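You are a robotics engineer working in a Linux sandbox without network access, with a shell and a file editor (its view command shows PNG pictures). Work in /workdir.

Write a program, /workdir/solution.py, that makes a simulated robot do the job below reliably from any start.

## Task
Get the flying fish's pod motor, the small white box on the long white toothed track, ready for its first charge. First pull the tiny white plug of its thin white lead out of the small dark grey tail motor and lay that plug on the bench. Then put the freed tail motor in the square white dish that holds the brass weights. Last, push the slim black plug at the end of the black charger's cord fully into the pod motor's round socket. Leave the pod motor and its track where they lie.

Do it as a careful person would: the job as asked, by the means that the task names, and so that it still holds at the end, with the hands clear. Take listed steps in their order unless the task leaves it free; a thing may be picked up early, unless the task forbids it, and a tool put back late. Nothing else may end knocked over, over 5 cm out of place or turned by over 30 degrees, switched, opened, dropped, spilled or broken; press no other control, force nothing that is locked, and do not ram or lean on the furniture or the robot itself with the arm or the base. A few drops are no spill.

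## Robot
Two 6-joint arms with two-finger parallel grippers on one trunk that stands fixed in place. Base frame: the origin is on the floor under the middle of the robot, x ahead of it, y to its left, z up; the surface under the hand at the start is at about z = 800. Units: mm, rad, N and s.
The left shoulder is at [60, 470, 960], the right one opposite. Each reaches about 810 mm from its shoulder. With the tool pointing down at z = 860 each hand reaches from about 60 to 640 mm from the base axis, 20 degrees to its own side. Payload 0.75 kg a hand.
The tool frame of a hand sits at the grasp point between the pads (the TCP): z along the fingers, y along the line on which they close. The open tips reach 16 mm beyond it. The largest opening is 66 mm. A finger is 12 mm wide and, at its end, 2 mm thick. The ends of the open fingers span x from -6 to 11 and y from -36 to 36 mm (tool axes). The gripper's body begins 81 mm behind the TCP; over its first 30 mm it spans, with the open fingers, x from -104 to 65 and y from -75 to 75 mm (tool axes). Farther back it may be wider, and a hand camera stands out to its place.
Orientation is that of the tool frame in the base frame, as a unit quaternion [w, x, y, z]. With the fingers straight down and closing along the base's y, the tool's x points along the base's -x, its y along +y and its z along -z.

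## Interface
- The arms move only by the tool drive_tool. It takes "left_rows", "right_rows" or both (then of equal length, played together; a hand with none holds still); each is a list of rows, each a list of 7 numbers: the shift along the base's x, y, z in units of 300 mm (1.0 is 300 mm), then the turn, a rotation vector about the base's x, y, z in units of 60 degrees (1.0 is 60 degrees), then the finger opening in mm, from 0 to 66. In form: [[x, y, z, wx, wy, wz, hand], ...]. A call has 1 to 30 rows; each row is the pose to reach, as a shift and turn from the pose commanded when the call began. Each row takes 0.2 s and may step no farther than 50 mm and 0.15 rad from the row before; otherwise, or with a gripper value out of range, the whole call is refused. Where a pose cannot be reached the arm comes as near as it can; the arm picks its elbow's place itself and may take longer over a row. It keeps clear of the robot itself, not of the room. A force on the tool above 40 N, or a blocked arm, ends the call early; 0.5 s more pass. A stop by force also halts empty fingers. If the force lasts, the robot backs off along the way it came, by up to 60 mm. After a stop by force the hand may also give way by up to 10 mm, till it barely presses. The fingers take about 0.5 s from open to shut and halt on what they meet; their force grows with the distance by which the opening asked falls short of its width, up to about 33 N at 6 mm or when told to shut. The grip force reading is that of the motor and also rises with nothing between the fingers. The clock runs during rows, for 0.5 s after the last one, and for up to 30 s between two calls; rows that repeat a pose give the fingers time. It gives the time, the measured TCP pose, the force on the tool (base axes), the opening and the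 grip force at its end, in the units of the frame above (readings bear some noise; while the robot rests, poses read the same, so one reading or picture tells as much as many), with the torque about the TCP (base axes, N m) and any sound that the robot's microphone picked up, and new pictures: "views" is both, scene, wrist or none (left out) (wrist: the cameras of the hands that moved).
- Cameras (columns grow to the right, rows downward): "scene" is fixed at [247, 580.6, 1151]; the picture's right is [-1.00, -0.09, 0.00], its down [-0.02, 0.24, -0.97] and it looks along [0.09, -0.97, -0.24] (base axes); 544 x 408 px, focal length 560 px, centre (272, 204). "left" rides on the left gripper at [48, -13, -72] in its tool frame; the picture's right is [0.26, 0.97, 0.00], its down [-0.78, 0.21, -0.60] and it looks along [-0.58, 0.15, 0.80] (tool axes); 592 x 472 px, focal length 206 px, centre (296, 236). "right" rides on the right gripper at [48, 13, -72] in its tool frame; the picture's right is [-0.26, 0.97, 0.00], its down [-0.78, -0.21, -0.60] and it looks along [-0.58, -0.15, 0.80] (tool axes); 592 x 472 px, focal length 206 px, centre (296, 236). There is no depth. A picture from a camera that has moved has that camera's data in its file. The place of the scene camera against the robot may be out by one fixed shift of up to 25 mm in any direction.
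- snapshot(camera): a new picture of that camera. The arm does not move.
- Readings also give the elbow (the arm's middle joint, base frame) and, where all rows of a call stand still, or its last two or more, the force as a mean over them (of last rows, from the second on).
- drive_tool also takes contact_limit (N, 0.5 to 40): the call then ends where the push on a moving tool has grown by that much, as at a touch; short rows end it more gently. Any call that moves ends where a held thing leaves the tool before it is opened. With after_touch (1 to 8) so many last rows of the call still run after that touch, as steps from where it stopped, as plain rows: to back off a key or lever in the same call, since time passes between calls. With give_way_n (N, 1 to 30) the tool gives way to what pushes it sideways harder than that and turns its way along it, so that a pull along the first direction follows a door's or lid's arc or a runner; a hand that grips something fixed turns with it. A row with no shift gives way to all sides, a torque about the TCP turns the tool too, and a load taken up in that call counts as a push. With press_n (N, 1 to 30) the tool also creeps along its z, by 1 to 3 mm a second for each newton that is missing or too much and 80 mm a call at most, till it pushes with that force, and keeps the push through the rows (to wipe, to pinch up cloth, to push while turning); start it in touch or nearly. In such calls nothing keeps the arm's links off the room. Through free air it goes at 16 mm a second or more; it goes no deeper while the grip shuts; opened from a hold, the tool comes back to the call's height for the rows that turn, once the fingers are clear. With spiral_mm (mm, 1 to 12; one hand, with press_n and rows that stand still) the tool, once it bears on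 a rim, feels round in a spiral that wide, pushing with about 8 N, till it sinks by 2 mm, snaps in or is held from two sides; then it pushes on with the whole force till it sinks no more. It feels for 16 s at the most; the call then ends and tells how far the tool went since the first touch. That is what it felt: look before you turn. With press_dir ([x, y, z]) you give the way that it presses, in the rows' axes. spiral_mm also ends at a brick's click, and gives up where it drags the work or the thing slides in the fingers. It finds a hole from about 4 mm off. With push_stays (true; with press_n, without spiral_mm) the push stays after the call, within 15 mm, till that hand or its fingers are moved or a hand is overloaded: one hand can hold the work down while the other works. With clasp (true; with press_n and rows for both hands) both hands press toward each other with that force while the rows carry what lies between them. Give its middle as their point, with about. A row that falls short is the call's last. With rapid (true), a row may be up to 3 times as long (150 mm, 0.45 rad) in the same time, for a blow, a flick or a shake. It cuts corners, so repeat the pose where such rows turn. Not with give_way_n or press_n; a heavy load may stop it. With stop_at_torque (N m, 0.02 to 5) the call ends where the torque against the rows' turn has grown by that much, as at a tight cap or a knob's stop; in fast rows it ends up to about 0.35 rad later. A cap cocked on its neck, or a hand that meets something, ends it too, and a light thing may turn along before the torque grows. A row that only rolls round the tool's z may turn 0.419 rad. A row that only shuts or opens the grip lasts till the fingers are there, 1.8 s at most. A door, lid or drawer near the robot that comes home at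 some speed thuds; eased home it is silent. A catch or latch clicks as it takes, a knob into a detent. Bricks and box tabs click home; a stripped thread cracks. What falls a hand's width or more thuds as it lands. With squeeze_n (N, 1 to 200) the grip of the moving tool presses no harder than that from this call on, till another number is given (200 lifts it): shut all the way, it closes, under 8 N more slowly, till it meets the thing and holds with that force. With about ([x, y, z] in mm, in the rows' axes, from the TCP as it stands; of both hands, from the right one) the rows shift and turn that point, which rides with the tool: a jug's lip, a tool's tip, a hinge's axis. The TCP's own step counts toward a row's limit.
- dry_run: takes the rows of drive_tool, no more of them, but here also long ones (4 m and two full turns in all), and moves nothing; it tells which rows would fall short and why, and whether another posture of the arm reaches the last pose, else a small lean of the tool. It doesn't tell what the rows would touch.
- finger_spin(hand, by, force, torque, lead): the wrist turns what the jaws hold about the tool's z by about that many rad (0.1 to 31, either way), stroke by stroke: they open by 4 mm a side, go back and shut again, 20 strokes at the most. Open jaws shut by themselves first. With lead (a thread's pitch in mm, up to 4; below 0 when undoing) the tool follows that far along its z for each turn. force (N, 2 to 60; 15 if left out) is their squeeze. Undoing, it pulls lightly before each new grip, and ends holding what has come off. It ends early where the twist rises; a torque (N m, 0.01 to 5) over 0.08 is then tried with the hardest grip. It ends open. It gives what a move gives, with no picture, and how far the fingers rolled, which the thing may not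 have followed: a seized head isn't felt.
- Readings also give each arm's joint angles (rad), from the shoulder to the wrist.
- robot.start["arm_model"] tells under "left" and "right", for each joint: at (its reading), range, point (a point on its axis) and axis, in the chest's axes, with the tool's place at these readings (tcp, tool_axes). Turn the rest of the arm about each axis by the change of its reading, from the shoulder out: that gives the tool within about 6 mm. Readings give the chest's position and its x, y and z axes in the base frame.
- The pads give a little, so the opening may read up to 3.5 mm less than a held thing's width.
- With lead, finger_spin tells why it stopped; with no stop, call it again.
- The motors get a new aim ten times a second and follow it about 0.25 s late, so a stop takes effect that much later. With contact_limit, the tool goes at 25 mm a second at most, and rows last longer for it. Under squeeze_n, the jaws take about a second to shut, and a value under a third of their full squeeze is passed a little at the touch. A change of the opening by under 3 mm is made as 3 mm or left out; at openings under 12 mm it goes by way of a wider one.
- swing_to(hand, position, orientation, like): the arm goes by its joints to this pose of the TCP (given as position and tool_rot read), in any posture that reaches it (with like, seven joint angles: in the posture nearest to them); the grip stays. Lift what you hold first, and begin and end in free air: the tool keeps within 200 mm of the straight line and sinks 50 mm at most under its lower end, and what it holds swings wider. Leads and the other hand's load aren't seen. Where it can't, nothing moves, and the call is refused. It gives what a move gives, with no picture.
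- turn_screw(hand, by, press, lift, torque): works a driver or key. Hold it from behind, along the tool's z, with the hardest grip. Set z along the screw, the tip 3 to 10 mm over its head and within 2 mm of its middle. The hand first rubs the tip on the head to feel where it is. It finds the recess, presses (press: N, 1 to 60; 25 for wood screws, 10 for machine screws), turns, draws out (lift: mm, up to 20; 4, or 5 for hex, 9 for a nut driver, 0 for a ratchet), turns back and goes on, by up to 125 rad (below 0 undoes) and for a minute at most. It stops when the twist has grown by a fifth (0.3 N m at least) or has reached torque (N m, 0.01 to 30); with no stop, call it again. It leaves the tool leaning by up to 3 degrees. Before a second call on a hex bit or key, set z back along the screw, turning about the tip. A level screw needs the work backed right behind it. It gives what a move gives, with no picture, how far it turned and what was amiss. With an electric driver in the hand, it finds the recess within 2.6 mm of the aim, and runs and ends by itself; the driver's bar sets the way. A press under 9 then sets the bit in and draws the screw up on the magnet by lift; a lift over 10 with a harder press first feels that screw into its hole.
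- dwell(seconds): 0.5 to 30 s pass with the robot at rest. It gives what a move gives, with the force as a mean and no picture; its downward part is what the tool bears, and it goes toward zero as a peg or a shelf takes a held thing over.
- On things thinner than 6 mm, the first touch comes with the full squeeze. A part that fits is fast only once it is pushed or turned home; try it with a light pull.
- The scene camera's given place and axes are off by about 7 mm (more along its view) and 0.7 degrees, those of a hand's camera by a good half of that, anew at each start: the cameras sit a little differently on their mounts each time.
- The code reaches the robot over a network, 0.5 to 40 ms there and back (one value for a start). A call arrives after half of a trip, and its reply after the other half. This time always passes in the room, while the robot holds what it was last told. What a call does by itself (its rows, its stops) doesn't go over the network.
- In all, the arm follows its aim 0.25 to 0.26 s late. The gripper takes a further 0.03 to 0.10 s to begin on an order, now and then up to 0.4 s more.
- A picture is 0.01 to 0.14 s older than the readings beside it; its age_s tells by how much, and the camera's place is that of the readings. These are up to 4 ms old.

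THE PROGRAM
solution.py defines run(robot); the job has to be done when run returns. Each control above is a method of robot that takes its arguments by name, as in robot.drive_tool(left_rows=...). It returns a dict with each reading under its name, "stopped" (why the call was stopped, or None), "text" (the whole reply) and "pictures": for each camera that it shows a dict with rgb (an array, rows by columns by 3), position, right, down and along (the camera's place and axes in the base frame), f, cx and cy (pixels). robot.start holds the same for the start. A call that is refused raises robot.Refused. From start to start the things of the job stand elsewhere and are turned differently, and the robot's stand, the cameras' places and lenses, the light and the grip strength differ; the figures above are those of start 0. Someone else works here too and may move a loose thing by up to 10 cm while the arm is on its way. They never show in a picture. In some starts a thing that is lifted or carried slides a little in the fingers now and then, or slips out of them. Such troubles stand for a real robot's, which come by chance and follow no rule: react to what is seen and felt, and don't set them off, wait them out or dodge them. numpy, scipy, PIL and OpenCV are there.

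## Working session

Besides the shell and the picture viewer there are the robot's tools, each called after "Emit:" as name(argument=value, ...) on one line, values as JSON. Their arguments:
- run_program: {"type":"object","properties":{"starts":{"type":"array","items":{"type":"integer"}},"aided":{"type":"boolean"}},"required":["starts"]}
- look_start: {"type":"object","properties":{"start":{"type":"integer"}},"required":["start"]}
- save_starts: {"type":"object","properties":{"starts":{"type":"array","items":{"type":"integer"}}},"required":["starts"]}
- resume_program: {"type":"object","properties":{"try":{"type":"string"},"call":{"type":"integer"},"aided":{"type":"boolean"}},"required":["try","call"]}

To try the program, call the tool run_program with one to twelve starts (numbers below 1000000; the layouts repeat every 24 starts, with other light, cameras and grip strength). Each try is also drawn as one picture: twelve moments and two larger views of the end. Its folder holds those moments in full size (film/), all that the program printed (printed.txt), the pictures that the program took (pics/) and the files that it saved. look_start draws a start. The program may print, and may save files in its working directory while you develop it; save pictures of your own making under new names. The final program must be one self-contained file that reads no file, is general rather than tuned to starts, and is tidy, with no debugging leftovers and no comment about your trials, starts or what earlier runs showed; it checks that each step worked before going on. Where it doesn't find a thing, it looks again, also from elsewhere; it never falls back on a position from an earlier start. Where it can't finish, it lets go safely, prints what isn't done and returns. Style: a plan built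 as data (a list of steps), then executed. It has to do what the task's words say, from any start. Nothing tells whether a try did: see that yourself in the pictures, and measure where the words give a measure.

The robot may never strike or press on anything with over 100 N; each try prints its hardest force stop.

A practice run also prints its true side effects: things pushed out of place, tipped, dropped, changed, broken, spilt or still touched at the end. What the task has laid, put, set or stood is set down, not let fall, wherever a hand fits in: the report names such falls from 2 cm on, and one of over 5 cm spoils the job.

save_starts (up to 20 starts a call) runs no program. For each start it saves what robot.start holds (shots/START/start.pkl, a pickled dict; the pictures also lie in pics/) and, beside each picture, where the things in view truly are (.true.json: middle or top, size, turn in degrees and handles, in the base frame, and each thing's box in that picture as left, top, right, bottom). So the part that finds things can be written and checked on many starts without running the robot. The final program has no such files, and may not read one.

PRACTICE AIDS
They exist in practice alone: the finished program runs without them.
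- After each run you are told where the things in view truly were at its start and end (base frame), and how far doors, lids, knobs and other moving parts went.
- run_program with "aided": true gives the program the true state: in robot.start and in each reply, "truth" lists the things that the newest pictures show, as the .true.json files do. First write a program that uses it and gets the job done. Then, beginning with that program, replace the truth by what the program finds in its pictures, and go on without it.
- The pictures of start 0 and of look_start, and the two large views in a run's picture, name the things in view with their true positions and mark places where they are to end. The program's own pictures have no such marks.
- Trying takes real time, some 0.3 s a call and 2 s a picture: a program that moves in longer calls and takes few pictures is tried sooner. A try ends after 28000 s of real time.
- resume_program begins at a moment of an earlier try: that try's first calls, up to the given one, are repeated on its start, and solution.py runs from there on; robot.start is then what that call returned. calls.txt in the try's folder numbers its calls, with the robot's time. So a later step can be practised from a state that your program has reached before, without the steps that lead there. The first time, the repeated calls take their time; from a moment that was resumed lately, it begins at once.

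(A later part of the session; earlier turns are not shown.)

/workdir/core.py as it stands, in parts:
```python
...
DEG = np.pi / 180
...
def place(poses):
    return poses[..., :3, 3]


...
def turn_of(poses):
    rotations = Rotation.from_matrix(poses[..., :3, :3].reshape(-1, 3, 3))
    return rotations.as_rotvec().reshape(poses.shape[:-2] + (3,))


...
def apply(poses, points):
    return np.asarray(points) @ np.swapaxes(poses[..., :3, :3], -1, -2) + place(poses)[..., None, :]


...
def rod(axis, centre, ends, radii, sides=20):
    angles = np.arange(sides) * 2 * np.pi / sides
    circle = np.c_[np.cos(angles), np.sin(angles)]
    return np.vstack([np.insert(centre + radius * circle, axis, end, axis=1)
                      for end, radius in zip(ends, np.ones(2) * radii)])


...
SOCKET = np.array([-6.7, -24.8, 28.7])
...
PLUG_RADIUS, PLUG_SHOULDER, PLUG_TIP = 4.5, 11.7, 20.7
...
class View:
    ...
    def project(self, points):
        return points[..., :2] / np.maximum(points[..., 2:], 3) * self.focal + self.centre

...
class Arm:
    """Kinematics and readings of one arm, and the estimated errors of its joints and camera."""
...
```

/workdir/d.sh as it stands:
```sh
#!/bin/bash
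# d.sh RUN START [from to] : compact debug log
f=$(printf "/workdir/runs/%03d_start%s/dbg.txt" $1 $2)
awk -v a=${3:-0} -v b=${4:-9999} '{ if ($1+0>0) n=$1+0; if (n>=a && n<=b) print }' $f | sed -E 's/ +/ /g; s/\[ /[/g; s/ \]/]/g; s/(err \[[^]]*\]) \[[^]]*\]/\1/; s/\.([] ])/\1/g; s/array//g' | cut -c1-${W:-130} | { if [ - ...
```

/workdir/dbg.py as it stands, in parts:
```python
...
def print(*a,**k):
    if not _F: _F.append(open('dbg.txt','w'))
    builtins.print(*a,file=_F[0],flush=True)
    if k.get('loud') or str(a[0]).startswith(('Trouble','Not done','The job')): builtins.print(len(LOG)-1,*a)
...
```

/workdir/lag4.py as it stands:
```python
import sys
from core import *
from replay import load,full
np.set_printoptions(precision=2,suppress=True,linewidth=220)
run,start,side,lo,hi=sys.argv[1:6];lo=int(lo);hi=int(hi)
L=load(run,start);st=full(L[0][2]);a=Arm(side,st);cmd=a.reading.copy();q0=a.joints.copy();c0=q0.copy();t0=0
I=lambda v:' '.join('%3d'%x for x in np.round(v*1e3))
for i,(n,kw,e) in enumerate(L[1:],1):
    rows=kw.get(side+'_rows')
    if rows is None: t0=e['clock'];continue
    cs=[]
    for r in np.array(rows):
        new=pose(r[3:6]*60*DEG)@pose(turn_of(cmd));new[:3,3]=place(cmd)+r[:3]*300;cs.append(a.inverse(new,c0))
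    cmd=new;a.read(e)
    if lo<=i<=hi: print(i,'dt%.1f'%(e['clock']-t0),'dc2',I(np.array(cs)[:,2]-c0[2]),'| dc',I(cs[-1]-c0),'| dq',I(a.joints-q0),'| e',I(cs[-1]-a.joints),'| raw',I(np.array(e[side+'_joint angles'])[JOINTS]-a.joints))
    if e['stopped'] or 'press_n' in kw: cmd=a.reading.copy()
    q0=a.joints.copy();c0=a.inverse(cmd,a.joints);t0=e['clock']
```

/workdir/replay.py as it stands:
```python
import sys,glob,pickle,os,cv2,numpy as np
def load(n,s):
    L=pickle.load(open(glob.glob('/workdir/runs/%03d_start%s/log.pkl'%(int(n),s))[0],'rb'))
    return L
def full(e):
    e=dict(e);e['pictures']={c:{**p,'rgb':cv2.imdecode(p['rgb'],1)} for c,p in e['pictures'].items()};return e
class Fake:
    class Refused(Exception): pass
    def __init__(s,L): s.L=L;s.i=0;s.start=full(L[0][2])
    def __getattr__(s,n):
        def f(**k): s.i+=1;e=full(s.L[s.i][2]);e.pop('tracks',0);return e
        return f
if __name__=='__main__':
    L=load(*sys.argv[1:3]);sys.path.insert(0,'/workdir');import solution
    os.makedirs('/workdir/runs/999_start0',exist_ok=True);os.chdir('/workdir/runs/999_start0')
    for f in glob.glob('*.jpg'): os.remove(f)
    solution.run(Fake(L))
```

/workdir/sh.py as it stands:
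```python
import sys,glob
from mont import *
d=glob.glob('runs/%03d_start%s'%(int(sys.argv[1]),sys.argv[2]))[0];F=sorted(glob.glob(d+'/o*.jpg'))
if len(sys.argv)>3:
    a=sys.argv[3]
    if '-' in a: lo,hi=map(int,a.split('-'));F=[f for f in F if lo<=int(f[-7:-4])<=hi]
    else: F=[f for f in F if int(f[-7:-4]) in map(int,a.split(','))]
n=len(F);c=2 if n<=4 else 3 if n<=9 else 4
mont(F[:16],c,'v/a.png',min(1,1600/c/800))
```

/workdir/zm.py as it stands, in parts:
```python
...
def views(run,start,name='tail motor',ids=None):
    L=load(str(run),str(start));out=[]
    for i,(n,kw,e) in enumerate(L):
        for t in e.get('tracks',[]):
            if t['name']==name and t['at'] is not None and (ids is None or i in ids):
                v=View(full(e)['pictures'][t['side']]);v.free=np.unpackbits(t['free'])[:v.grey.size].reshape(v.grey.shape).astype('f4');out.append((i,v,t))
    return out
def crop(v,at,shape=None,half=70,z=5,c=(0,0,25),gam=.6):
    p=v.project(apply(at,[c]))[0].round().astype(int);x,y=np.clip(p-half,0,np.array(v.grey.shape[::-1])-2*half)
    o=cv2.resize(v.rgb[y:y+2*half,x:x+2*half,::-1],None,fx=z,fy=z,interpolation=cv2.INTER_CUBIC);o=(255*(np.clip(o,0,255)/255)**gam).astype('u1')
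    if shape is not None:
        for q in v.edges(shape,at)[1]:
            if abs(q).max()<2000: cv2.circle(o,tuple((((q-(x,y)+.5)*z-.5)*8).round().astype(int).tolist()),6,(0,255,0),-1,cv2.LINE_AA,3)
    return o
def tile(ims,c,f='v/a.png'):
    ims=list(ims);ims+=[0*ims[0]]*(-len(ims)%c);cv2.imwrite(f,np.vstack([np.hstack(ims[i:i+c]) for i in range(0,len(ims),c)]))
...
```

```bash
cd /workdir; ./d.sh 22 5 76 140 | cut -c1-125
```

```text
 76 mv l n2 t156 [476 -54.8 814.6] err [1.9 -1.6 4.6] F [-10 11 6] w 21.2
 77 mv l n1 t157 [476.1 -54.9 815.1] err [0.1 -0.1 0.5] F [5 -2 6] w 21.2
 78 fingers l 40 -> 40.1 0.1 [475.8 -54.6 815.6] F [-12 13 -1]
 79 mv l n5 t160 [474.9 -54.3 833.7] err [-0.9 0.3 -6.9] F [-0 1 -9] w 40.1
 80 mv l n3 t162 [471.5 -40 867.6] err [1.2 -3.7 4.3] F [18 -20 -4] w 40.1
 81 look l | tail d163 q0.58 s1.00 e2.7/1.8 m1 | char d305 q0.64 s0.65 e3.4/1.1 m2
== survey t 162.2
== make_room t 162.2
 82 mv l n2 t164 [468.9 -39.8 894.6] err [-0.4 0.2 -0.4] F [-1 0 -8] w 40.1
 84 mv l n30 t171 [297.2 285.4 985.9] err [2.2 3.4 0.9] F [8 -10 4] w 40.1
 85 mv r n2 t172 [488.7 -143.7 890.6] err [-2.2 -0.3 -4.4] F [-1 -0 -9] w 65.9
 86 mv r n11 t175 [545 -1.5 891.1] err [0.4 -0.7 -3.9] F [-16 -13 2] w 65.9
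 87 mv r n1 t176 [544.2 0.1 887.7] err [-0.4 0.9 -1.4] F [22 17 -4] w 65.9
 88 look r | dish d212 q0.84 s1.00 e2.6/0.9 m2 | tail d190 q0.62 s1.00 e2.4/1.2 m5
 weights [[-0.5, -20.0], [-20.2, 0.5], [19.6, 20.3]]
== shift_weight t 177.0
 89 mv r n1 t179 [542.4 -0.2 891.7] err [-1.2 -1.2 -3.3] F [-1 -1 -8] w 65.9
 91 mv r n35 t187 [296.7 -278.4 988.1] err [1.7 3.6 3.1] F [10 10 4] w 65.9
Trouble on the way to put the tail motor in the dish: row 1 steps farther than a row can; nothing moved
== clear_hands t 193.8
 93 mv l n28 t200 [297.8 281.6 995.7] err [2.8 -0.4 10.7] F [11 -8 2] w 24.1
== survey t 200.1
== make_room t 200.1
 95 mv r n35 t209 [545.1 0.5 894.5] err [-1.4 0.2 -0.5] F [-18 -15 1] w 65.9
 96 mv r n1 t210 [548.3 -0 891.6] err [1.8 -0.4 2.5] F [5 4 5] w 65.9
 97 look r | dish d215 q0.84 s1.00 e0.4/0.1 m0 | tail d196 q0.62 s1.00 e0.9/0.5 m1
 weights [[-20.1, 0.6], [-0.5, -20.0], [19.4, 19.7]]
== shift_weight t 210.2
 98 mv r n1 t212 [549 -1.9 893.6] err [0.7 -1.1 -1.4] F [-1 0 -8] w 65.9
100 mv r n35 t221 [297.6 -276.2 988.3] err [2.6 5.8 3.3] F [10 10 3] w 65.9
102 mv l n47 t232 [571.4 61 898.1] err [-0.7 0.6 3.1] F [-21 17 -1] w 24.1
103 mv l n2 t233 [571.4 60.4 857] err [-0.7 -0 1.7] F [3 -3 6] w 24.1
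104 look l | dish d151 q0.65 s0.68 e2.9/1.2 m0
105 mv l n4 t235 [575.1 63.5 826.8] err [2.8 3 0.4] F [-2 1 4] w 24.1
106 mv l n1 t236 [572.3 63 825] err [0 2.6 -1.3] F [-20 18 1] w 24.1
107 look l | dish d120 q0.58 s0.68 e0.5/0.4 m1
108 mv l n2 t238 [570.4 57.4 827.4] err [-2 -2.8 1] F [-11 11 2] w 24.1
109 mv l n2 t239 [572.8 59.8 825.3] err [0.3 -0.4 -1] F [5 -6 4] w 24.1
110 look l | dish d120 q0.57 s0.67 e0.3/0.2 m0
111 mv l n4 t242 [573.2 61.5 812.4] err [0.7 1.4 2.1] F [-6 5 3] w 24.1
112 mv l n1 t243 [572.1 61.7 808.1] err [-0.5 1.6 -2.2] F [-20 18 3] w 24.4
113 mv l n1 t244 [573 60.8 810] err [0.5 0.7 -0.3] F [12 -11 -7] w 24.1
114 look l | dish d105 q0.49 s0.48 e0.4/0.4 m1 X
115 look l | dish d106 q0.50 s0.49 e0.5/0.3 m0 X
Trouble on the way to put the tail motor in the dish: the dish is not where it was expected
== clear_hands t 245.3
116 fingers l 38 -> 38.2 0.0 [573.2 60.1 811.5] F [10 -10 -6]
117 mv l n5 t249 [573.7 58.9 839.4] err [0.5 -1.3 2.9] F [2 -1 -8] w 38.2
118 mv l n3 t250 [560.6 61.4 874.1] err [2.2 -2.1 3.5] F [21 -19 -4] w 38.2
119 mv l n1 t251 [560.4 61.3 894.5] err [-0.2 -0 -0.5] F [9 -9 -4] w 38.2
121 mv l n47 t262 [299 278.3 993.7] err [4 -3.7 8.7] F [11 -8 2] w 38.2
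== survey t 261.8
122 mv l n9 t264 [443.5 69.2 958.9] err [-1.5 -0.8 -26.1] F [-15 20 -6] w 65.9
122 mv r n7 t264 [464.8 -171.6 972.3] err [-0.2 -1.6 -12.7] F [-16 -12 -6] w 65.9
123 look l | tail d271 q0.59 s1.00 e3.1/0.7 m1
 search dish ('q0.66 s1.00 m0', ([590 , 81.6, 800.7]), 89)
124 look r | tail d273 q0.67 s1.00 e4.0/1.3 m2
 search dish ('q0.70 s0.52 m0', ([591.6, 78.8, 800.2]), 178)
125 mv l n5 t271 [327.6 47.2 994.5] err [2.6 -2.8 9.5] F [11 -21 4] w 65.9
125 mv r n5 t271 [336.5 -228.3 993.3] err [1.5 1.7 8.3] F [11 11 5] w 65.9
126 look l | pod d283 q0.81 s1.00 e7.9/1.1 m7 | dish d416 q0.55 s1.00 e4.5/0.4 m4 | tail d344 q0.54 s0.65 e1.8/0.1 m2
 search dish ('q0.56 s1.00 m0', ([589.7, 79.7, 800.1]), 89)
127 look r | pod d332 q0.84 s0.73 e3.1/0.7 m3 | tail d366 q0.60 s0.89 e0.4/0.5 m1 | char d280 q0.65 s1.00 e1.5/0.4 m0
 search dish ('q0.33 s0.47 m0', ([541.3, -126.1, 800]), 78)
== make_room t 273.9
128 mv l n10 t278 [293.5 280.8 994.9] err [-1.5 -1.2 9.9] F [9 -10 3] w 65.9
130 mv r n35 t287 [544.3 -0.7 897.2] err [0.1 -2 2.2] F [1 1 5] w 65.9
131 mv r n1 t288 [544.8 1.8 890] err [0.6 0.5 0.9] F [3 3 5] w 65.9
132 look r | dish d213 q0.84 s1.00 e6.0/0.7 m1 | tail d196 q0.61 s1.00 e2.7/0.9 m5
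 weights [[20.1, -0.4], [-19.7, 19.4], [-0.1, -20.3]]
== shift_weight t 288.2
133 mv r n1 t290 [542.7 2.4 891.6] err [0.1 -1.4 -3.4] F [-0 -1 -9] w 65.9
135 mv r n35 t299 [296.7 -277.2 989.3] err [1.7 4.8 4.3] F [11 10 4] w 65.9
Trouble on the way to put the tail motor in the dish: row 1 steps farther than a row can; nothing moved
== clear_hands t 305.0
137 mv l n28 t311 [296.1 282.8 996] err [1.1 0.8 11] F [11 -9 2] w 23.9
== survey t 311.4
== make_room t 311.4
139 mv r n35 t320 [545.4 -0.5 896.7] err [-0.5 -1.8 1.7] F [-18 -16 1] w 65.9
140 mv r n1 t321 [547.7 1.1 890.3] err [1.9 -0.3 1.3] F [4 3 6] w 65.9
```

```bash
cd /workdir; ./d.sh 22 5 215 312 | cut -c1-125
```

```text
215 look r | char d98 q0.70 s1.00 e0.6/0.1 m0
216 mv r n1 t450 [370.1 -261.4 805.2] err [0.2 0.1 0.2] F [-6 -4 6] w 30.0
217 mv r n1 t451 [369.3 -261.4 802.6] err [-0.6 0.1 0.1] F [4 -0 8] w 29.8
218 mv r n1 t452 [369.5 -261.5 802.5] err [-0.4 0 2.5] F [2 -2 13] w 29.6
219 mv r n2 t453 [370 -261.4 802.6] err [0.1 0.1 5.1] F [-9 -9 22] w 29.0
220 mv r n1 t454 [371.1 -261.6 802.6] err [1.1 -0.2 -0] F [-9 -4 8] w 31.1
221 fingers r 0 -> 7.6 32.1 [370.6 -261.3 802.7] F [-9 -5 14]
222 look r | char d96 q0.53 s0.51 e0.4/0.6 m0
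223 mv r n2 t458 [370.4 -261.6 831.2] err [-0.3 -0.3 0.4] F [-1 -1 -12] w 7.6
224 mv r n6 t460 [339.7 -124 825.4] err [-2.4 -3.3 -5.4] F [-11 -8 3] w 7.6
225 mv r n1 t460 [343.4 -121 831.9] err [1.3 -0.3 1.1] F [1 -1 -9] w 7.6
226 look r | pod d161 q0.80 s0.60 e2.7/0.8 m1 | char d96 q0.50 s0.51 e0.3/0.3 m0
227 mv l n28 t468 [341.1 11.8 871.9] err [-6.7 7.2 -23.1] F [0 -1 5] w 58.2
228 mv l n4 t470 [347.1 6.2 895] err [-0.8 1.5 -0] F [-0 -3 -8] w 58.2
229 mv l n2 t471 [347.7 8.6 859.4] err [-0.1 4 -3.5] F [3 -2 6] w 58.2
230 look l | pod d158 q0.92 s1.00 e3.7/0.9 m1
231 mv l n1 t473 [344.9 7.7 858.7] err [-3.1 3.2 -4.2] F [-10 12 1] w 58.2
232 mv l n1 t474 [346.8 4.4 862.5] err [-1.2 -0.1 -0.4] F [-7 10 2] w 58.2
233 look l | pod d161 q0.92 s1.00 e0.1/0.1 m0
234 mv l n4 t476 [349.2 -11.4 838.6] err [1.3 -0.1 0] F [-5 9 4] w 58.2
235 look l | pod d134 q0.91 s1.00 e0.8/0.1 m0
236 mv l n5 t479 [348.7 -19 824.9] err [0.9 1 -0.2] F [-10 14 2] w 58.2
237 mv l n1 t480 [348.2 -21.3 826.3] err [0.4 -1.3 1.2] F [-2 4 5] w 58.2
238 mv l n1 t481 [347.8 -20.9 825.4] err [-0.1 -0.9 0.3] F [-5 6 3] w 58.2
239 look l | pod d119 q0.89 s1.00 e0.7/0.1 m0
240 fingers l 0 -> 29.8 31.6 [347.7 -19.4 825] F [-6 8 2]
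241 look l | pod d119 q0.86 s0.88 e1.3/4.6 m26
242 mv r n12 t488 [337.4 -87.2 827.1] err [0.2 -2.3 -1.8] F [-8 -9 4] w 7.6
243 mv r n1 t489 [336.7 -85.3 827.7] err [-0.5 -0.3 -1.1] F [5 4 -5] w 7.6
244 look r | pod d137 q0.78 s0.59 e1.3/1.2 m3 | char d96 q0.52 s0.51 e0.2/0.4 m0
245 look l | pod d119 q0.88 s0.83 e0.3/0.8 m4 | char d121 q0.61 s0.56 e0.4/3.4 m1
 REL [-0.1 -13.5 1.6] [2.7 1.4 -0.5]
== enter_socket t 490.9
246 mv r n3 t493 [336.3 -77.9 827.8] err [-0.9 -0.5 0.2] F [-10 -11 2] w 7.6
247 look r | pod d132 q0.78 s0.59 e0.2/0.5 m1 | char d96 q0.55 s0.52 e0.3/0.5 m0
248 look l | pod d119 q0.88 s0.79 e0.4/0.5 m2 | char d116 q0.45 s0.54 e0.2/0.6 m0
 REL [-0.7 -5.8 1.1] [-1.2 0.1 0.7]
249 mv r n3 t496 [337.9 -73.8 827.9] err [1 1 1.6] F [0 0 6] w 7.6
250 mv r n2 t498 [336.5 -72.9 827.1] err [-0.4 1.8 0.8] F [2 2 5] w 7.6
251 mv r n2 t499 [337.3 -76 824.8] err [0.4 -1.3 -1.5] F [9 9 -5] w 7.6
252 mv r n2 t500 [337.6 -74.1 826.4] err [0.6 0.7 0.1] F [-1 -0 -9] w 7.6
253 look r | pod d130 q0.79 s0.60 e0.4/0.1 m0 | char d96 q0.55 s0.52 e0.1/0.2 m0
254 look l | pod d119 q0.88 s0.79 e0.3/0.3 m1 | char d114 q0.46 s0.55 e0.3/0.6 m0
 REL [0.5 -2 0.4] [-0.5 -0.1 0.1]
255 mv r n9 t505 [337.9 -67.4 827] err [0.5 -1.5 0.5] F [-11 -16 6] w 7.8
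256 look r | pod d128 q0.80 s0.59 e1.2/0.2 m1 | char d96 q0.43 s0.52 e0.2/0.1 m0
257 look l | pod d119 q0.87 s0.77 e0.9/0.2 m1 | char d111 q0.33 s0.54 e0.3/0.6 m0 X
 REL [-0.2 4.1 0.6] [-0 0.1 -0.2]
 -> True
== push_home t 506.7
 ! 258 None ['heard: snap']
 -> True
259 fingers r 24 -> 23.7 0.0 [340.6 -53.6 826.6] F [-8 -13 4]
260 mv r n5 t513 [340.9 -50.9 842.5] err [0.3 2.8 -9.1] F [-0 -1 -10] w 23.9
261 mv r n3 t514 [339.1 -63.6 876.7] err [-0.3 4.9 4] F [10 13 -6] w 23.9
262 fingers l 58 -> 57.5 0.0 [349.1 -18.2 824] F [1 -2 1]
263 mv l n5 t518 [345.9 -18.7 848.4] err [-3.2 -0.5 -0.6] F [-0 1 -9] w 57.5
264 mv l n3 t519 [343.8 -0.6 877.4] err [-2.6 -0.6 -0.5] F [11 -15 -5] w 57.5
265 look r | pod d176 q0.80 s0.90 e1.3/2.0 m7 | char d147 q0.67 s0.77 e9.8/0.5 m4
266 look l | pod d174 q0.85 s1.00 e1.1/1.7 m6 | char d161 q0.35 s1.00 e3.5/2.1 m3 X
 REL [5.8 9.9 0.4] [-0.1 -1.1 -1.2]
Trouble on the way to push the charger's plug into the pod motor's socket: the result is not as it should be
== clear_hands t 521.4
267 mv r n1 t523 [340.6 -65.7 894.1] err [2.5 -0.4 -0.9] F [-0 -0 -9] w 23.9
268 mv r n28 t529 [293 -278.3 990.8] err [-2 3.7 5.8] F [9 12 4] w 23.9
269 mv l n1 t530 [343.8 -0.6 895] err [0.8 -1.5 -0] F [0 -1 -8] w 57.5
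270 mv l n27 t536 [288 276.1 993.2] err [-7 -5.9 8.2] F [8 -10 4] w 57.5
== survey t 536.2
== connect t 536.2
271 mv r n28 t542 [334.7 -93 889.9] err [-8.7 -7.4 -5.1] F [2 1 6] w 29.8
272 mv r n2 t544 [339.6 -88 889.7] err [-3.9 -2.3 -5.3] F [-10 -9 1] w 29.8
273 mv r n1 t544 [336.3 -92.5 861.2] err [-7.1 -6.8 -6.7] F [-1 -1 6] w 29.8
274 mv r n2 t546 [341.7 -90.1 862.9] err [-1.7 -4.5 -5] F [-10 -10 2] w 29.8
275 look r | char d135 q0.57 s1.00 e1.3/0.9 m0 | pod d169 q0.76 s1.00 e1.4/0.7 m1
276 mv r n4 t548 [342.7 -68.7 844.3] err [-2.5 1.9 -0] F [-9 -10 5] w 29.8
277 look r | char d112 q0.55 s1.00 e0.8/0.4 m0 | pod d146 q0.74 s1.00 e0.3/0.2 m0
278 mv r n2 t550 [340.8 -72.4 840.2] err [-4.3 -1.9 -4] F [0 1 3] w 29.8
279 mv r n3 t552 [342.6 -72.7 841.4] err [-2.5 -2.2 -2.7] F [-10 -9 2] w 29.8
280 mv r n2 t553 [345.9 -69.8 846.7] err [0.8 0.8 2.6] F [2 3 -8] w 29.8
281 look r | char d116 q0.45 s1.00 e3.0/0.6 m3 | pod d150 q0.75 s1.00 e3.1/0.4 m15
282 mv r n2 t555 [344.3 -69.4 846.4] err [-0 1.2 2.1] F [-5 -5 3] w 29.8
283 look r | char d115 q0.52 s1.00 e2.3/0.2 m5 | pod d148 q0.75 s1.00 e1.3/0.2 m3
284 mv r n5 t558 [344.2 -63.6 830.9] err [-1.5 -1.5 -0.4] F [-8 -9 5] w 29.8
285 mv r n1 t559 [347.4 -61.4 831.5] err [1.7 0.8 0.3] F [-10 -11 3] w 29.8
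286 mv r n1 t560 [344.5 -61.9 830.9] err [-1.2 0.2 -0.4] F [12 12 -5] w 29.8
287 look r | char d98 q0.70 s1.00 e4.8/1.1 m7 | pod d132 q0.72 s0.99 e4.9/0.8 m39
288 mv r n2 t562 [344.3 -62 831.3] err [-1.2 0.2 -0.1] F [11 12 -6] w 29.8
289 mv r n1 t563 [344.5 -61.9 831.2] err [-1 0.3 -0.1] F [11 12 -6] w 29.8
290 look r | char d98 q0.67 s1.00 e0.5/0.6 m1 | pod d131 q0.73 s0.90 e5.1/0.9 m33
291 mv r n9 t566 [344 -62.1 807.2] err [-0.7 0.2 2.2] F [1 2 6] w 29.8
292 mv r n2 t567 [344.3 -61.4 804.7] err [-0.4 0.9 2.2] F [-0 -0 7] w 29.8
293 mv r n2 t568 [344.9 -61 804.2] err [0.3 1.3 4.2] F [0 -0 10] w 29.6
294 mv r n3 t570 [345.4 -60.7 804] err [0.7 1.6 6.5] F [-12 -12 10] w 29.4
295 mv r n1 t571 [346.1 -60 804.9] err [0.7 0.6 0.8] F [-5 -4 3] w 29.8
296 fingers r 0 -> 6.5 31.8 [346.6 -60 805.2] F [-3 -4 6]
297 look r | char d72 q0.35 s0.40 e3.4/0.6 m10 X | pod d107 q0.44 s0.57 e0.4/2.8 m8 X
298 look r | char d72 q0.65 s0.59 e4.4/11.5 m5
299 mv r n1 t575 [345.2 -62.3 826.4] err [-1.4 -2.4 -3.6] F [-1 -1 -11] w 8.2
300 mv r n3 t576 [337.7 -121 832.6] err [-2.2 1.6 2.6] F [10 11 -8] w 6.5
301 mv r n1 t577 [339.4 -121.7 810.5] err [-0.5 0.8 0.5] F [2 2 5] w 6.5
302 look r | pod d148 q0.10 s0.49 e2.0/1.4 m1 X | char d76 q0.51 s0.50 e1.2/1.2 m2
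303 look r | pod d148 q0.56 s0.25 e24.2/8.9 m8
304 mv l n26 t585 [358 7.2 874.7] err [-5.1 6.8 -20.3] F [3 -2 6] w 57.5
305 mv l n3 t587 [360.9 2.7 891.1] err [-2.2 2.3 -3.9] F [-0 -0 -7] w 57.5
306 mv l n2 t588 [361.1 4.9 860.8] err [-2 4.4 -2] F [2 -3 6] w 57.5
307 look l | pod d160 q0.32 s1.00 e17.9/2.6 m13 X
308 look l | pod d159 q0.33 s1.00 e7.6/3.1 m4 X
Trouble on the way to push the charger's plug into the pod motor's socket: the pod motor is not where it was expected
== clear_hands t 589.5
== put_back t 589.5
309 mv r n5 t592 [326.2 -138.9 802.9] err [-1.1 1 0.4] F [10 10 -10] w 6.5
310 mv r n2 t593 [327.1 -143.1 830.6] err [0.9 -4.1 -2.5] F [-1 0 -10] w 6.5
311 mv r n1 t594 [326.4 -138.1 834] err [0.2 0.8 1] F [1 0 -10] w 6.5
312 mv r n4 t595 [349.6 -62.3 831.4] err [2.1 -0.1 -1.7] F [-8 -10 4] w 6.5
```

```bash
cd /workdir; ./d.sh 22 2 205 262 | cut -c1-125; echo; ./d.sh 22 6 172 186 | cut -c1-125; python3 lag4.py 22 5 left 90 93 | cut -c1-400 | sed -E 's/dc2[^|]*//'; python3 sh.py 22 5 241,257,265,266
```

```text
205 look l | pod d128 q0.89 s0.81 e1.7/0.2 m3 | char d122 q0.54 s0.59 e0.3/0.2 m0
 REL [-0.1 1.4 -1.4] [0.1 0.4 -0.1]
 -> False
== enter_socket t 346.5
206 mv r n3 t348 [395.6 -24.5 830] err [2.2 0.8 -1] F [14 14 -5] w 7.4
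207 mv r n1 t349 [393.4 -25.9 830.8] err [0 -0.6 -0.2] F [15 14 -4] w 7.4
208 look r | pod d143 q0.78 s0.70 e2.5/0.2 m8 | char d109 q0.64 s0.46 e0.2/0.2 m0
209 look l | pod d128 q0.89 s0.82 e2.1/0.2 m6 | char d124 q0.54 s0.62 e1.0/0.9 m1
 REL [1 -4.7 0.2] [1.3 -0.1 -0.5]
210 mv r n2 t353 [392.1 -22.9 831.2] err [-0.9 0.3 1] F [-12 -13 0] w 7.4
211 mv r n1 t354 [393.2 -22.8 830.3] err [0.3 0.4 0.1] F [-12 -14 1] w 7.4
212 look r | pod d141 q0.82 s0.65 e0.9/0.1 m1 | char d110 q0.64 s0.46 e0.1/0.1 m0
213 look l | pod d128 q0.89 s0.82 e1.5/0.1 m3 | char d123 q0.55 s0.59 e0.1/0.3 m0
 REL [0.9 -1.9 -0.5] [0 -0.2 -0.2]
214 mv r n1 t357 [390.7 -23.2 828.3] err [-2 0.2 -2] F [13 13 -5] w 7.4
215 mv r n2 t358 [391.7 -23.2 830] err [-1 0.2 -0.3] F [-3 -1 -9] w 7.4
216 mv r n1 t359 [393.3 -23.3 830.6] err [0.6 0.1 0.3] F [9 12 -4] w 7.4
217 look r | pod d141 q0.81 s0.67 e0.9/0.2 m1 | char d110 q0.63 s0.47 e0.1/0.1 m0
218 look l | pod d127 q0.88 s0.82 e0.7/0.2 m1 | char d123 q0.51 s0.60 e0.4/0.3 m0
 REL [0.7 -2.6 -0.1] [0.4 0.1 0]
219 mv r n9 t364 [393.6 -17.4 830.5] err [0.8 -2.8 0.1] F [-13 -18 2] w 7.4
220 look r | pod d139 q0.83 s0.62 e1.9/0.3 m2 | char d110 q0.56 s0.46 e0.1/0.1 m0
221 look l | pod d127 q0.89 s0.81 e1.2/0.2 m2 | char d121 q0.54 s0.59 e0.6/0.6 m0
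 REL [-0.2 1.8 -0.6] [-0.4 0 -0.2]
 -> True
== push_home t 365.8
223 look r | pod d131 q0.81 s0.61 e15.0/1.0 m42 | char d111 q0.53 s0.45 e0.5/0.4 m0
224 look l | pod d126 q0.88 s0.80 e4.8/0.9 m12 | char d123 q0.38 s0.55 e2.5/0.6 m3 X
 REL [-0.3 3.4 -4.6] [-2 0.6 -1.7]
 -> False
== enter_socket t 371.1
225 mv r n4 t373 [403.7 -6.2 827.6] err [-0.7 9.4 -4.1] F [15 7 -5] w 7.4
226 mv r n4 t375 [400 -10.4 834.9] err [-4.4 5.2 3.2] F [14 10 -6] w 7.1
227 mv r n3 t376 [398.4 -11.8 830.5] err [-6 3.8 -1.2] F [-8 -9 4] w 7.1
228 mv r n3 t377 [400.5 -11.5 831] err [-3.9 4.2 -0.7] F [-18 -14 2] w 7.1
229 mv r n2 t378 [400.5 -13.5 832.5] err [-3.9 2.1 0.9] F [10 16 -4] w 7.1
230 mv r n2 t380 [403.5 -13.3 833.1] err [-1 2.3 1.5] F [-21 -15 2] w 7.1
231 mv r n1 t380 [403.8 -13.7 832.7] err [-0.6 2 1] F [1 7 6] w 7.1
232 look r | pod d144 q0.79 s0.64 e8.5/1.7 m26 | char d111 q0.49 s0.43 e1.2/0.9 m3
233 look l | pod d128 q0.89 s0.79 e8.9/1.3 m56 X | char d119 q0.32 s0.74 e6.5/1.6 m14 X
 REL [1.6 2 -0.1] [1.9 -0.3 -1]
234 mv r n4 t384 [406.3 -10.3 830.9] err [1 2.6 0.7] F [-16 -7 0] w 7.1
 ! 235 stopped in row 3 (right hand): the held thing left the tool; the commanded pose is now the measured one ['stopped in r
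Trouble on the way to push the charger's plug into the pod motor's socket: the charger plug has slipped out of the fingers
== clear_hands t 385.9
236 fingers r 14 -> 14.0 0.0 [414.3 -20.7 829.5] F [-4 -3 -0]
237 mv r n5 t389 [414.2 -24.6 854.7] err [-0.1 -3.9 0.2] F [-2 -2 -8] w 14.0
238 mv r n3 t390 [427.5 -50.3 886.5] err [14.6 -11.5 -0.2] F [15 13 -3] w 14.0
239 mv r n3 t392 [415.6 -41.3 887.4] err [2.7 -2.5 0.7] F [13 13 -2] w 14.0
240 mv r n1 t392 [416.3 -40 895.1] err [0.6 1.3 0.1] F [-2 -2 -8] w 14.0
241 mv r n26 t398 [299.7 -282.2 995.5] err [4.7 -0.1 10.5] F [8 9 4] w 14.0
242 fingers l 43 -> 43.3 0.2 [401.3 32.5 828.9] F [-3 0 -1]
243 mv l n5 t401 [399.9 33.3 848.2] err [-1.4 0.8 -5.7] F [1 -3 -8] w 43.3
244 mv l n3 t403 [400.7 53.9 876.5] err [0.5 1.1 -0.9] F [12 -13 -6] w 43.3
245 mv l n1 t404 [400.7 54.6 894.3] err [-0 0.7 -0.7] F [-1 -1 -9] w 43.3
246 mv l n27 t410 [292.3 277 991] err [-2.7 -4.9 6] F [7 -11 5] w 43.3
== survey t 409.8
247 mv l n9 t412 [445.8 68.6 966.7] err [0.8 -1.4 -18.3] F [-15 20 -7] w 65.9
247 mv r n7 t412 [464.9 -184 976] err [-0.1 -14 -9] F [-15 -11 -6] w 65.9
248 look l | pod d243 q0.83 s0.69 e17.4/1.9 m6 | dish d301 q0.85 s1.00 e17.5/0.7 m40 | tail d284 q0.54 s1.00 e16.7/1.6 m42
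 search charger plug ('q0.61 s1.00 m0', ([538.5, 128.1, 800]), -163)
249 look r
 search charger plug ('q0.57 s1.00 m0', ([548.7, -351.8, 799.9]), -58)
250 mv l n5 t419 [324.8 48.4 990.6] err [-0.2 -1.6 5.6] F [11 -19 4] w 65.9
250 mv r n5 t419 [335.9 -232 991.5] err [0.9 -2 6.5] F [10 10 5] w 65.9
251 look l | pod d306 q0.86 s1.00 e6.1/1.2 m2 | dish d396 q0.34 s1.00 e8.1/1.4 m9 X | tail d374 q0.32 s1.00 e5.2/1.0 m4 X
 search charger plug ('q0.69 s1.00 m0', ([387.7, -6 , 800]), 27)
252 look r | pod d398 q0.79 s0.94 e12.3/1.4 m3 | char d363 q0.72 s1.00 e1.0/0.4 m1
 search charger plug ('q0.74 s1.00 m0', ([388., -7., 800]), 27)
== connect t 421.9
253 mv l n10 t426 [297.7 283 995.1] err [2.7 1.2 10.1] F [8 -10 4] w 65.9
254 mv r n22 t431 [394.6 -29 882] err [-3.8 -1.7 -13] F [3 3 5] w 30.0
255 mv r n2 t432 [396.3 -28.1 889.5] err [-2.2 -0.8 -5.5] F [-16 -14 -2] w 30.0
256 mv r n2 t433 [397.1 -30.9 835.5] err [-1.4 -3.6 -7.5] F [4 3 6] w 30.0
257 look r | char d143 q0.67 s1.00 e15.7/2.4 m7 | pod d161 q0.84 s0.93 e2.2/1.2 m4
258 mv r n1 t436 [395.3 -29.3 839.9] err [-0.8 -0.8 -3.2] F [17 14 -4] w 30.0
259 look r | char d147 q0.70 s1.00 e0.5/0.5 m0 | pod d157 q0.81 s0.93 e0.4/0.6 m2
260 mv r n4 t438 [387.6 -13.3 823.7] err [-1.2 1.6 5.2] F [-13 -12 2] w 30.0
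261 look r | char d129 q0.69 s1.00 e1.5/0.4 m1 | pod d137 q0.80 s0.90 e0.7/0.5 m2
262 mv r n2 t440 [387.3 -14.5 818.7] err [-1.2 0.7 0.2] F [4 3 5] w 30.0

172 mv l n2 t315 [349.4 6.2 862.5] err [1.5 1.6 -0.1] F [3 -3 6] w 58.0
173 look l | pod d160 q0.91 s1.00 e3.1/0.5 m1
174 mv l n4 t318 [346.2 -8.5 836] err [-1.9 2.9 -2.3] F [-10 14 4] w 58.0
175 look l | pod d131 q0.92 s1.00 e0.3/0.2 m0
176 mv l n2 t320 [346.6 -12.4 837] err [-1.5 -0.9 -1.3] F [-11 13 2] w 58.0
177 look l | pod d131 q0.91 s1.00 e0.4/0.2 m0
178 mv l n4 t323 [348 -17.3 825.8] err [-0 3 0.9] F [-9 13 4] w 58.0
179 mv l n1 t324 [349.2 -21.9 825.2] err [1.1 -1.6 0.2] F [-6 10 4] w 58.0
180 mv l n1 t325 [347.7 -21.2 825] err [-0.4 -0.9 0.1] F [0 -0 -8] w 58.0
181 look l | pod d119 q0.89 s1.00 e0.1/0.2 m0
182 fingers l 0 -> 33.6 33.0 [347.7 -22.3 826.9] F [6 -7 1]
Trouble on the way to push the charger's plug into the pod motor's socket: the left fingers stand at 33.6 mm on the pod motor
== clear_hands t 327.3
== put_back t 327.3
183 mv r n5 t329 [341.5 -142.2 835.8] err [-1 1 1.8] F [11 9 -7] w 7.6
184 mv r n5 t331 [369.4 -262.6 820] err [-0.1 -0.4 3.3] F [3 2 3] w 7.6
185 mv r n1 t332 [370 -262.3 813.3] err [0.6 0 0.6] F [-11 -5 4] w 7.6
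186 mv r n3 t333 [372 -260.4 807.4] err [2.6 1.9 2.7] F [0 -1 5] w 7.6
92 dt6.4 | dc -35 958 -1070  25 382 -2127 | dq -37 961 -1073  26 409 -2117 | e   9   1  11 -15 -44   9 | raw  -1   1  -3   2   2  -2
93 dt6.3 | dc  48 -1002 1085 -32 -414 2146 | dq  46 -1005 1089 -32 -450 2132 | e  11   4   7 -15  -8  23 | raw  -2   1  -1   1   1  -1
```

View /workdir/v/a.png

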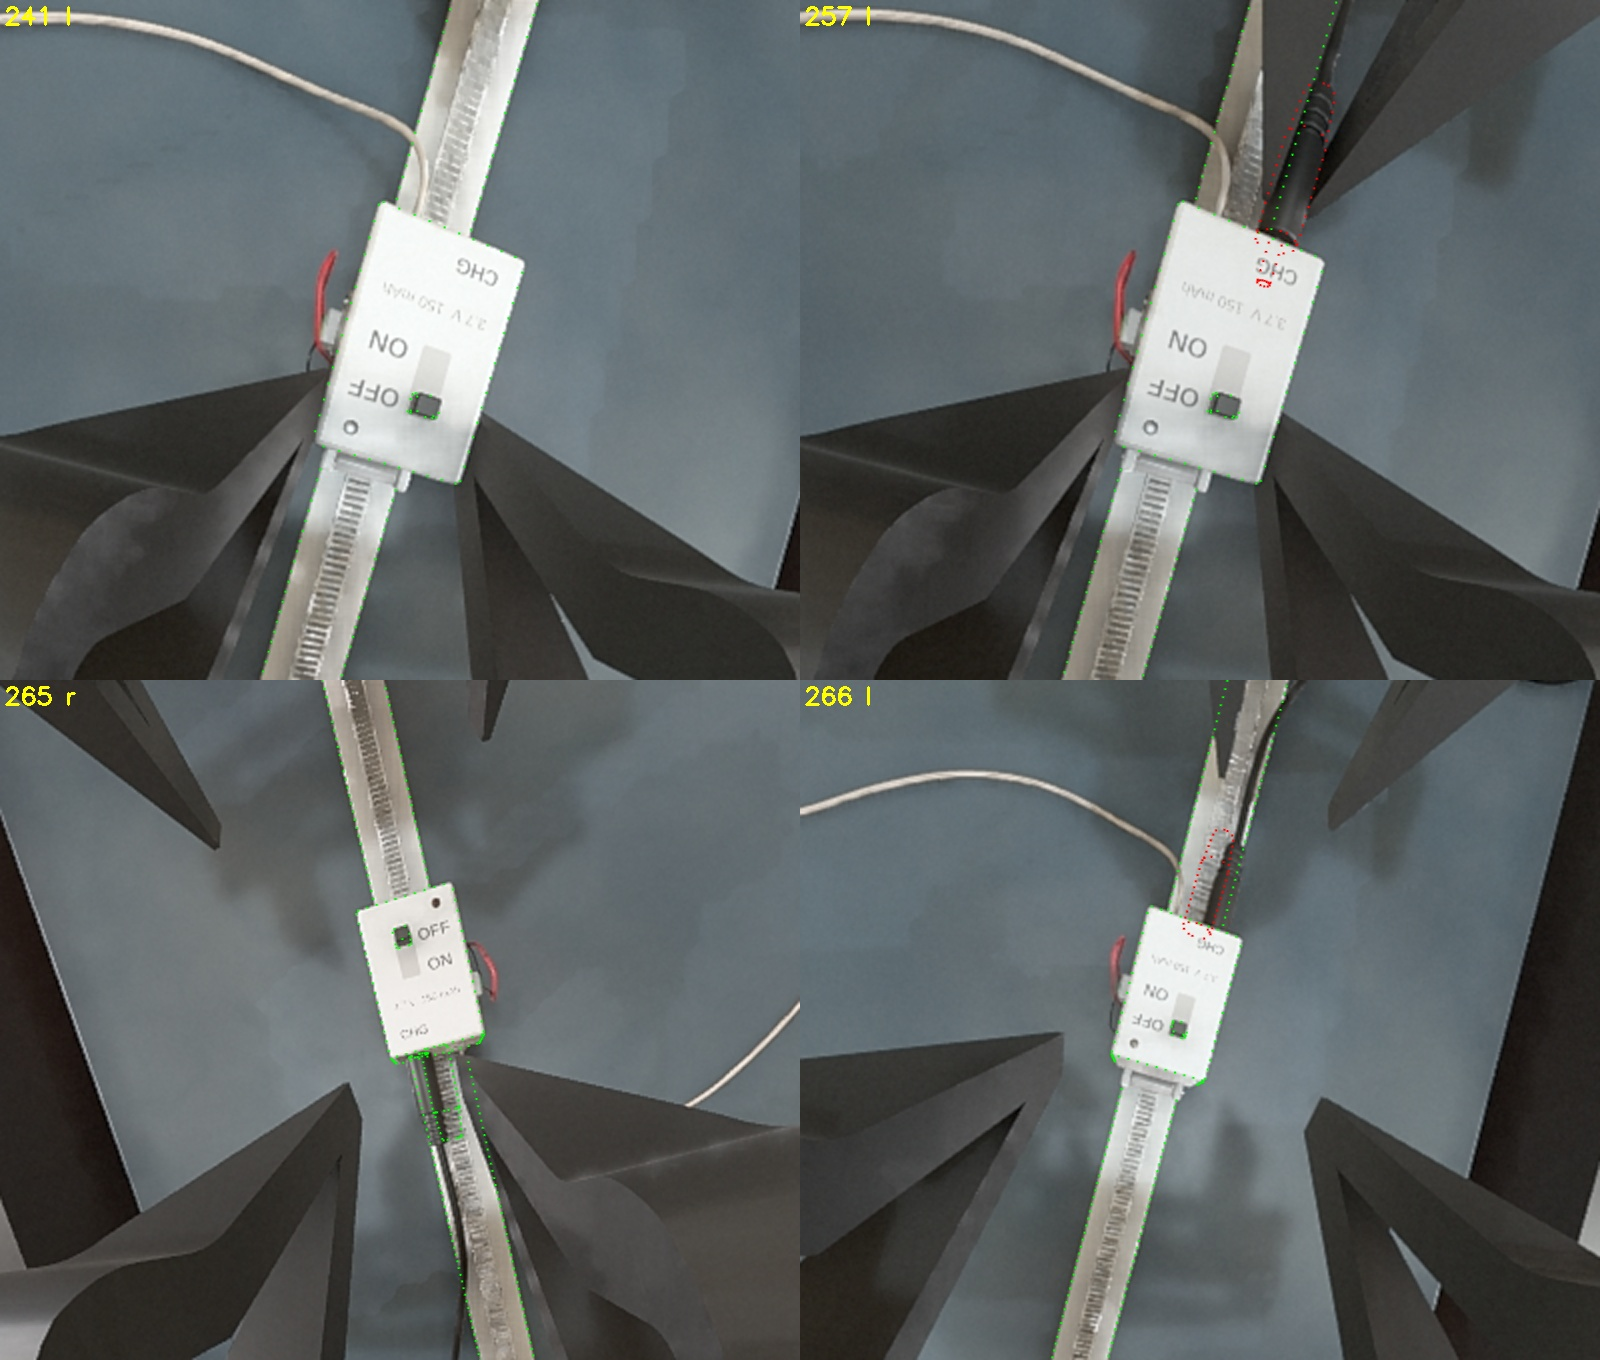

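```bash
cd /workdir; ./d.sh 22 2 180 205 | grep -v ' mv ' | cut -c1-125; cat zm.py; python3 - <<'E'
from replay import *
L=load(22,2)
for i in (219,221,222,223,225): print(i,{k:v for k,v in L[i][2].items() if k.split('_')[-1] in ('position','force') and 'chest' not in k and 'grip' not in k})
print(L[222][1].get('press_dir'));print([l for l in L[222][2]['text'].split('\n') if not l.startswith(('left','right','chest'))])
E
```

```text
180 look l | pod d128 q0.88 s0.92 e3.0/3.1 m9
183 look r | pod d149 q0.83 s0.68 e3.9/0.6 m3 | char d108 q0.68 s0.47 e0.8/1.6 m0
184 look l | pod d130 q0.88 s0.88 e3.0/0.5 m10 | char d132 q0.61 s0.60 e1.7/1.9 m1
 REL [-3.1 -12.7 -3] [3.3 0.7 -0.2]
== enter_socket t 318.6
187 look r | pod d144 q0.79 s0.70 e1.8/0.2 m1 | char d110 q0.69 s0.48 e0.2/0.6 m0
188 look l | pod d129 q0.87 s0.82 e2.3/0.3 m6 | char d125 q0.55 s0.61 e0.1/0.2 m0
 REL [0.4 -4.5 -0.4] [0.6 -0.2 -0.1]
190 look r | pod d143 q0.81 s0.69 e0.7/0.1 m1 | char d109 q0.71 s0.48 e0.1/0.2 m0
191 look l | pod d128 q0.87 s0.81 e1.1/0.2 m3 | char d123 q0.55 s0.60 e0.3/0.4 m0
 REL [0.8 -2.9 -0.1] [-0.2 -0.1 -0.1]
193 look r | pod d139 q0.82 s0.62 e2.8/0.3 m3 | char d110 q0.59 s0.48 e0.3/0.4 m0
194 look l | pod d128 q0.87 s0.80 e2.0/0.3 m5 | char d123 q0.53 s0.59 e0.2/0.6 m0
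 REL [-0.3 1.1 -1.8] [0.2 0.1 -0.2]
 -> False
== enter_socket t 332.5
197 look r | pod d144 q0.79 s0.69 e1.2/0.1 m2 | char d109 q0.67 s0.49 e0.3/0.2 m0
198 look l | pod d128 q0.88 s0.82 e1.4/0.1 m4 | char d125 q0.50 s0.61 e0.7/0.7 m1
 REL [0.3 -5.7 0.2] [1 0.4 0.1]
201 look r | pod d142 q0.80 s0.68 e0.9/0.2 m1 | char d109 q0.65 s0.47 e0.1/0.2 m0
202 look l | pod d128 q0.88 s0.82 e1.0/0.2 m2 | char d123 q0.52 s0.60 e0.6/0.3 m0
 REL [0.7 -2 -0.4] [0.3 0.1 0]
204 look r | pod d138 q0.82 s0.63 e2.8/0.4 m4 | char d110 q0.57 s0.47 e0.2/0.4 m0
205 look l | pod d128 q0.89 s0.81 e1.7/0.2 m3 | char d122 q0.54 s0.59 e0.3/0.2 m0
 REL [-0.1 1.4 -1.4] [0.1 0.4 -0.1]
 -> False
== enter_socket t 346.5
import sys,pickle
from core import *
from replay import load,full
def views(run,start,name='tail motor',ids=None):
    L=load(str(run),str(start));out=[]
    for i,(n,kw,e) in enumerate(L):
        for t in e.get('tracks',[]):
            if t['name']==name and t['at'] is not None and (ids is None or i in ids):
                v=View(full(e)['pictures'][t['side']]);v.free=np.unpackbits(t['free'])[:v.grey.size].reshape(v.grey.shape).astype('f4');out.append((i,v,t))
    return out
def crop(v,at,shape=None,half=70,z=5,c=(0,0,25),gam=.6):
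    p=v.project(apply(at,[c]))[0].round().astype(int);x,y=np.clip(p-half,0,np.array(v.grey.shape[::-1])-2*half)
    o=cv2.resize(v.rgb[y:y+2*half,x:x+2*half,::-1],None,fx=z,fy=z,interpolation=cv2.INTER_CUBIC);o=(255*(np.clip(o,0,255)/255)**gam).astype('u1')
    if shape is not None:
        for q in v.edges(shape,at)[1]:
            if abs(q).max()<2000: cv2.circle(o,tuple((((q-(x,y)+.5)*z-.5)*8).round().astype(int).tolist()),6,(0,255,0),-1,cv2.LINE_AA,3)
    return o
def tile(ims,c,f='v/a.png'):
    ims=list(ims);ims+=[0*ims[0]]*(-len(ims)%c);cv2.imwrite(f,np.vstack([np.hstack(ims[i:i+c]) for i in range(0,len(ims),c)]))
if __name__=='__main__':
    V=views(17,0,ids=(14,18,22,27,31,35))
    tile([crop(v,t['at'],half=65) for i,v,t in V],3)
219 {'left_position': [405.0, 39.6, 849.1], 'left_wrist_force': [4.5, -0.7, -1.8], 'right_position': [397.3, -32.4, 855.3], 'right_wrist_force': [-13.4, -17.5, 1.9]}
221 {'left_position': [405.1, 39.8, 849.0], 'left_wrist_force': [2.6, -0.5, -2.8], 'right_position': [397.4, -32.1, 855.3], 'right_wrist_force': [-10.4, -15.7, 1.7]}
222 {'left_position': [415.1, 49.9, 847.4], 'left_wrist_force': [6.1, 8.4, -1.3], 'right_position': [408.3, -20.4, 850.8], 'right_wrist_force': [-15.2, -30.4, 2.6]}
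223 {'left_position': [415.0, 50.1, 847.3], 'left_wrist_force': [5.2, 7.3, -1.5], 'right_position': [408.3, -20.2, 850.6], 'right_wrist_force': [-14.5, -28.4, 2.4]}
225 {'left_position': [414.7, 50.3, 847.0], 'left_wrist_force': [4.0, 8.2, -1.3], 'right_position': [408.1, -20.3, 850.4], 'right_wrist_force': [14.7, 6.9, -5.2]}
[0.08750710983639651, 0.9961397259657065, -0.006939170054655525]
['clock: 369.2']
```

```bash
cd /workdir; cat > zs.py <<'E'
import sys
from zm import *
run,start=sys.argv[1:3];ids=tuple(map(int,sys.argv[3].split(',')))
P={i:(v,t) for i,v,t in views(run,start,'pod motor',ids)};G={i:t for i,v,t in views(run,start,'charger plug',ids)}
ims=[]
for i in ids:
    v,t=P[i];half=26;z=7
    o=crop(v,t['at'],None,half,z,c=SOCKET-(0,3,0),gam=.55)
    p=v.project(apply(t['at'],[SOCKET-(0,3,0)]))[0].round().astype(int);x,y=np.clip(p-half,0,np.array(v.grey.shape[::-1])-2*half)
    if len(sys.argv)<5:
      for at,pts,col in ((t['at'],np.vstack([rod(1,SOCKET[::2],[SOCKET[1]],3.2,12),[SOCKET]]),(0,255,0)),)+(((G[i]['at'],np.vstack([rod(1,(0,4.5),[PLUG_TIP],1.4,8),rod(1,(0,4.5),[PLUG_SHOULDER],4.5,12)]),(0,0,255)),) if i in G else ()):
        for q in v.project(apply(at,pts)): cv2.circle(o,tuple((((q-(x,y)+.5)*z-.5)*8).round().astype(int).tolist()),10,col,-1,cv2.LINE_AA,3)
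    cv2.putText(o,'%d%s'%(i,t['side'][0]),(4,20),0,.7,(0,255,255),2);ims.append(o)
tile(ims,4)
E
python3 zs.py 22 2 183,184,187,188,217,218,220,221,223,224,232,233; python3 - <<'E'
from replay import *
from core import *
for s in (2,3,4,5,6,7):
    L=load(22,s);p=L[0][2]['pictures'];st=full(L[0][2])
    for side in ('right','left'):
        a=Arm(side,st);t=[t for n,k,e in L for t in e.get('tracks',[]) if t['side']==side][-1];m=inv(t['tool'])@t['cam']
        print(s,side,'f',p[side]['f'],place(a.mount).round(1),place(m).round(1),(turn_of(inv(a.mount)@m)/DEG).round(2))
E
```

```text
2 right f 206.5 [ 48.7  12.5 -72.5] [ 53.2  14.4 -76.3] [ 0.08 -0.04 -0.1 ]
2 left f 206.5 [ 47.4 -12.9 -72.4] [ 49.9 -15.8 -73.9] [ 0.04  0.03 -0.19]
3 right f 206.5 [ 48.5  12.8 -72.3] [ 48.4  15.  -66.2] [0.1  0.13 0.04]
3 left f 206.5 [ 48.4 -13.6 -72.5] [ 54.8  -9.6 -75.6] [-0.01 -0.01 -0.34]
4 right f 206.5 [ 48.   12.7 -72.1] [ 44.6  13.4 -66.7] [ 0.04  0.03 -0.06]
4 left f 206.5 [ 48.9 -12.7 -72.2] [ 46.1 -12.5 -71.4] [ 0.09 -0.01 -0.1 ]
5 right f 206.5 [ 48.4  12.9 -72.4] [ 46.6   9.9 -67.6] [ 0.08 -0.07 -0.23]
5 left f 206.5 [ 48.9 -13.1 -72.5] [ 46.6 -10.3 -67.8] [-0.26  0.22 -0.02]
6 right f 206.5 [ 48.8  12.7 -71.7] [ 46.2  13.  -78.4] [-0.02 -0.19 -0.17]
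6 left f 206.5 [ 47.8 -13.3 -72.6] [ 46.3  -8.9 -67. ] [ 0.28  0.09 -0.24]
7 right f 206.5 [ 48.4  12.8 -72.3] [ 51.2  11.2 -73.7] [-0.08  0.   -0.09]
7 left f 206.5 [ 49.1 -12.6 -72.5] [ 42.9 -15.1 -67. ] [-0.17  0.02  0.13]
```

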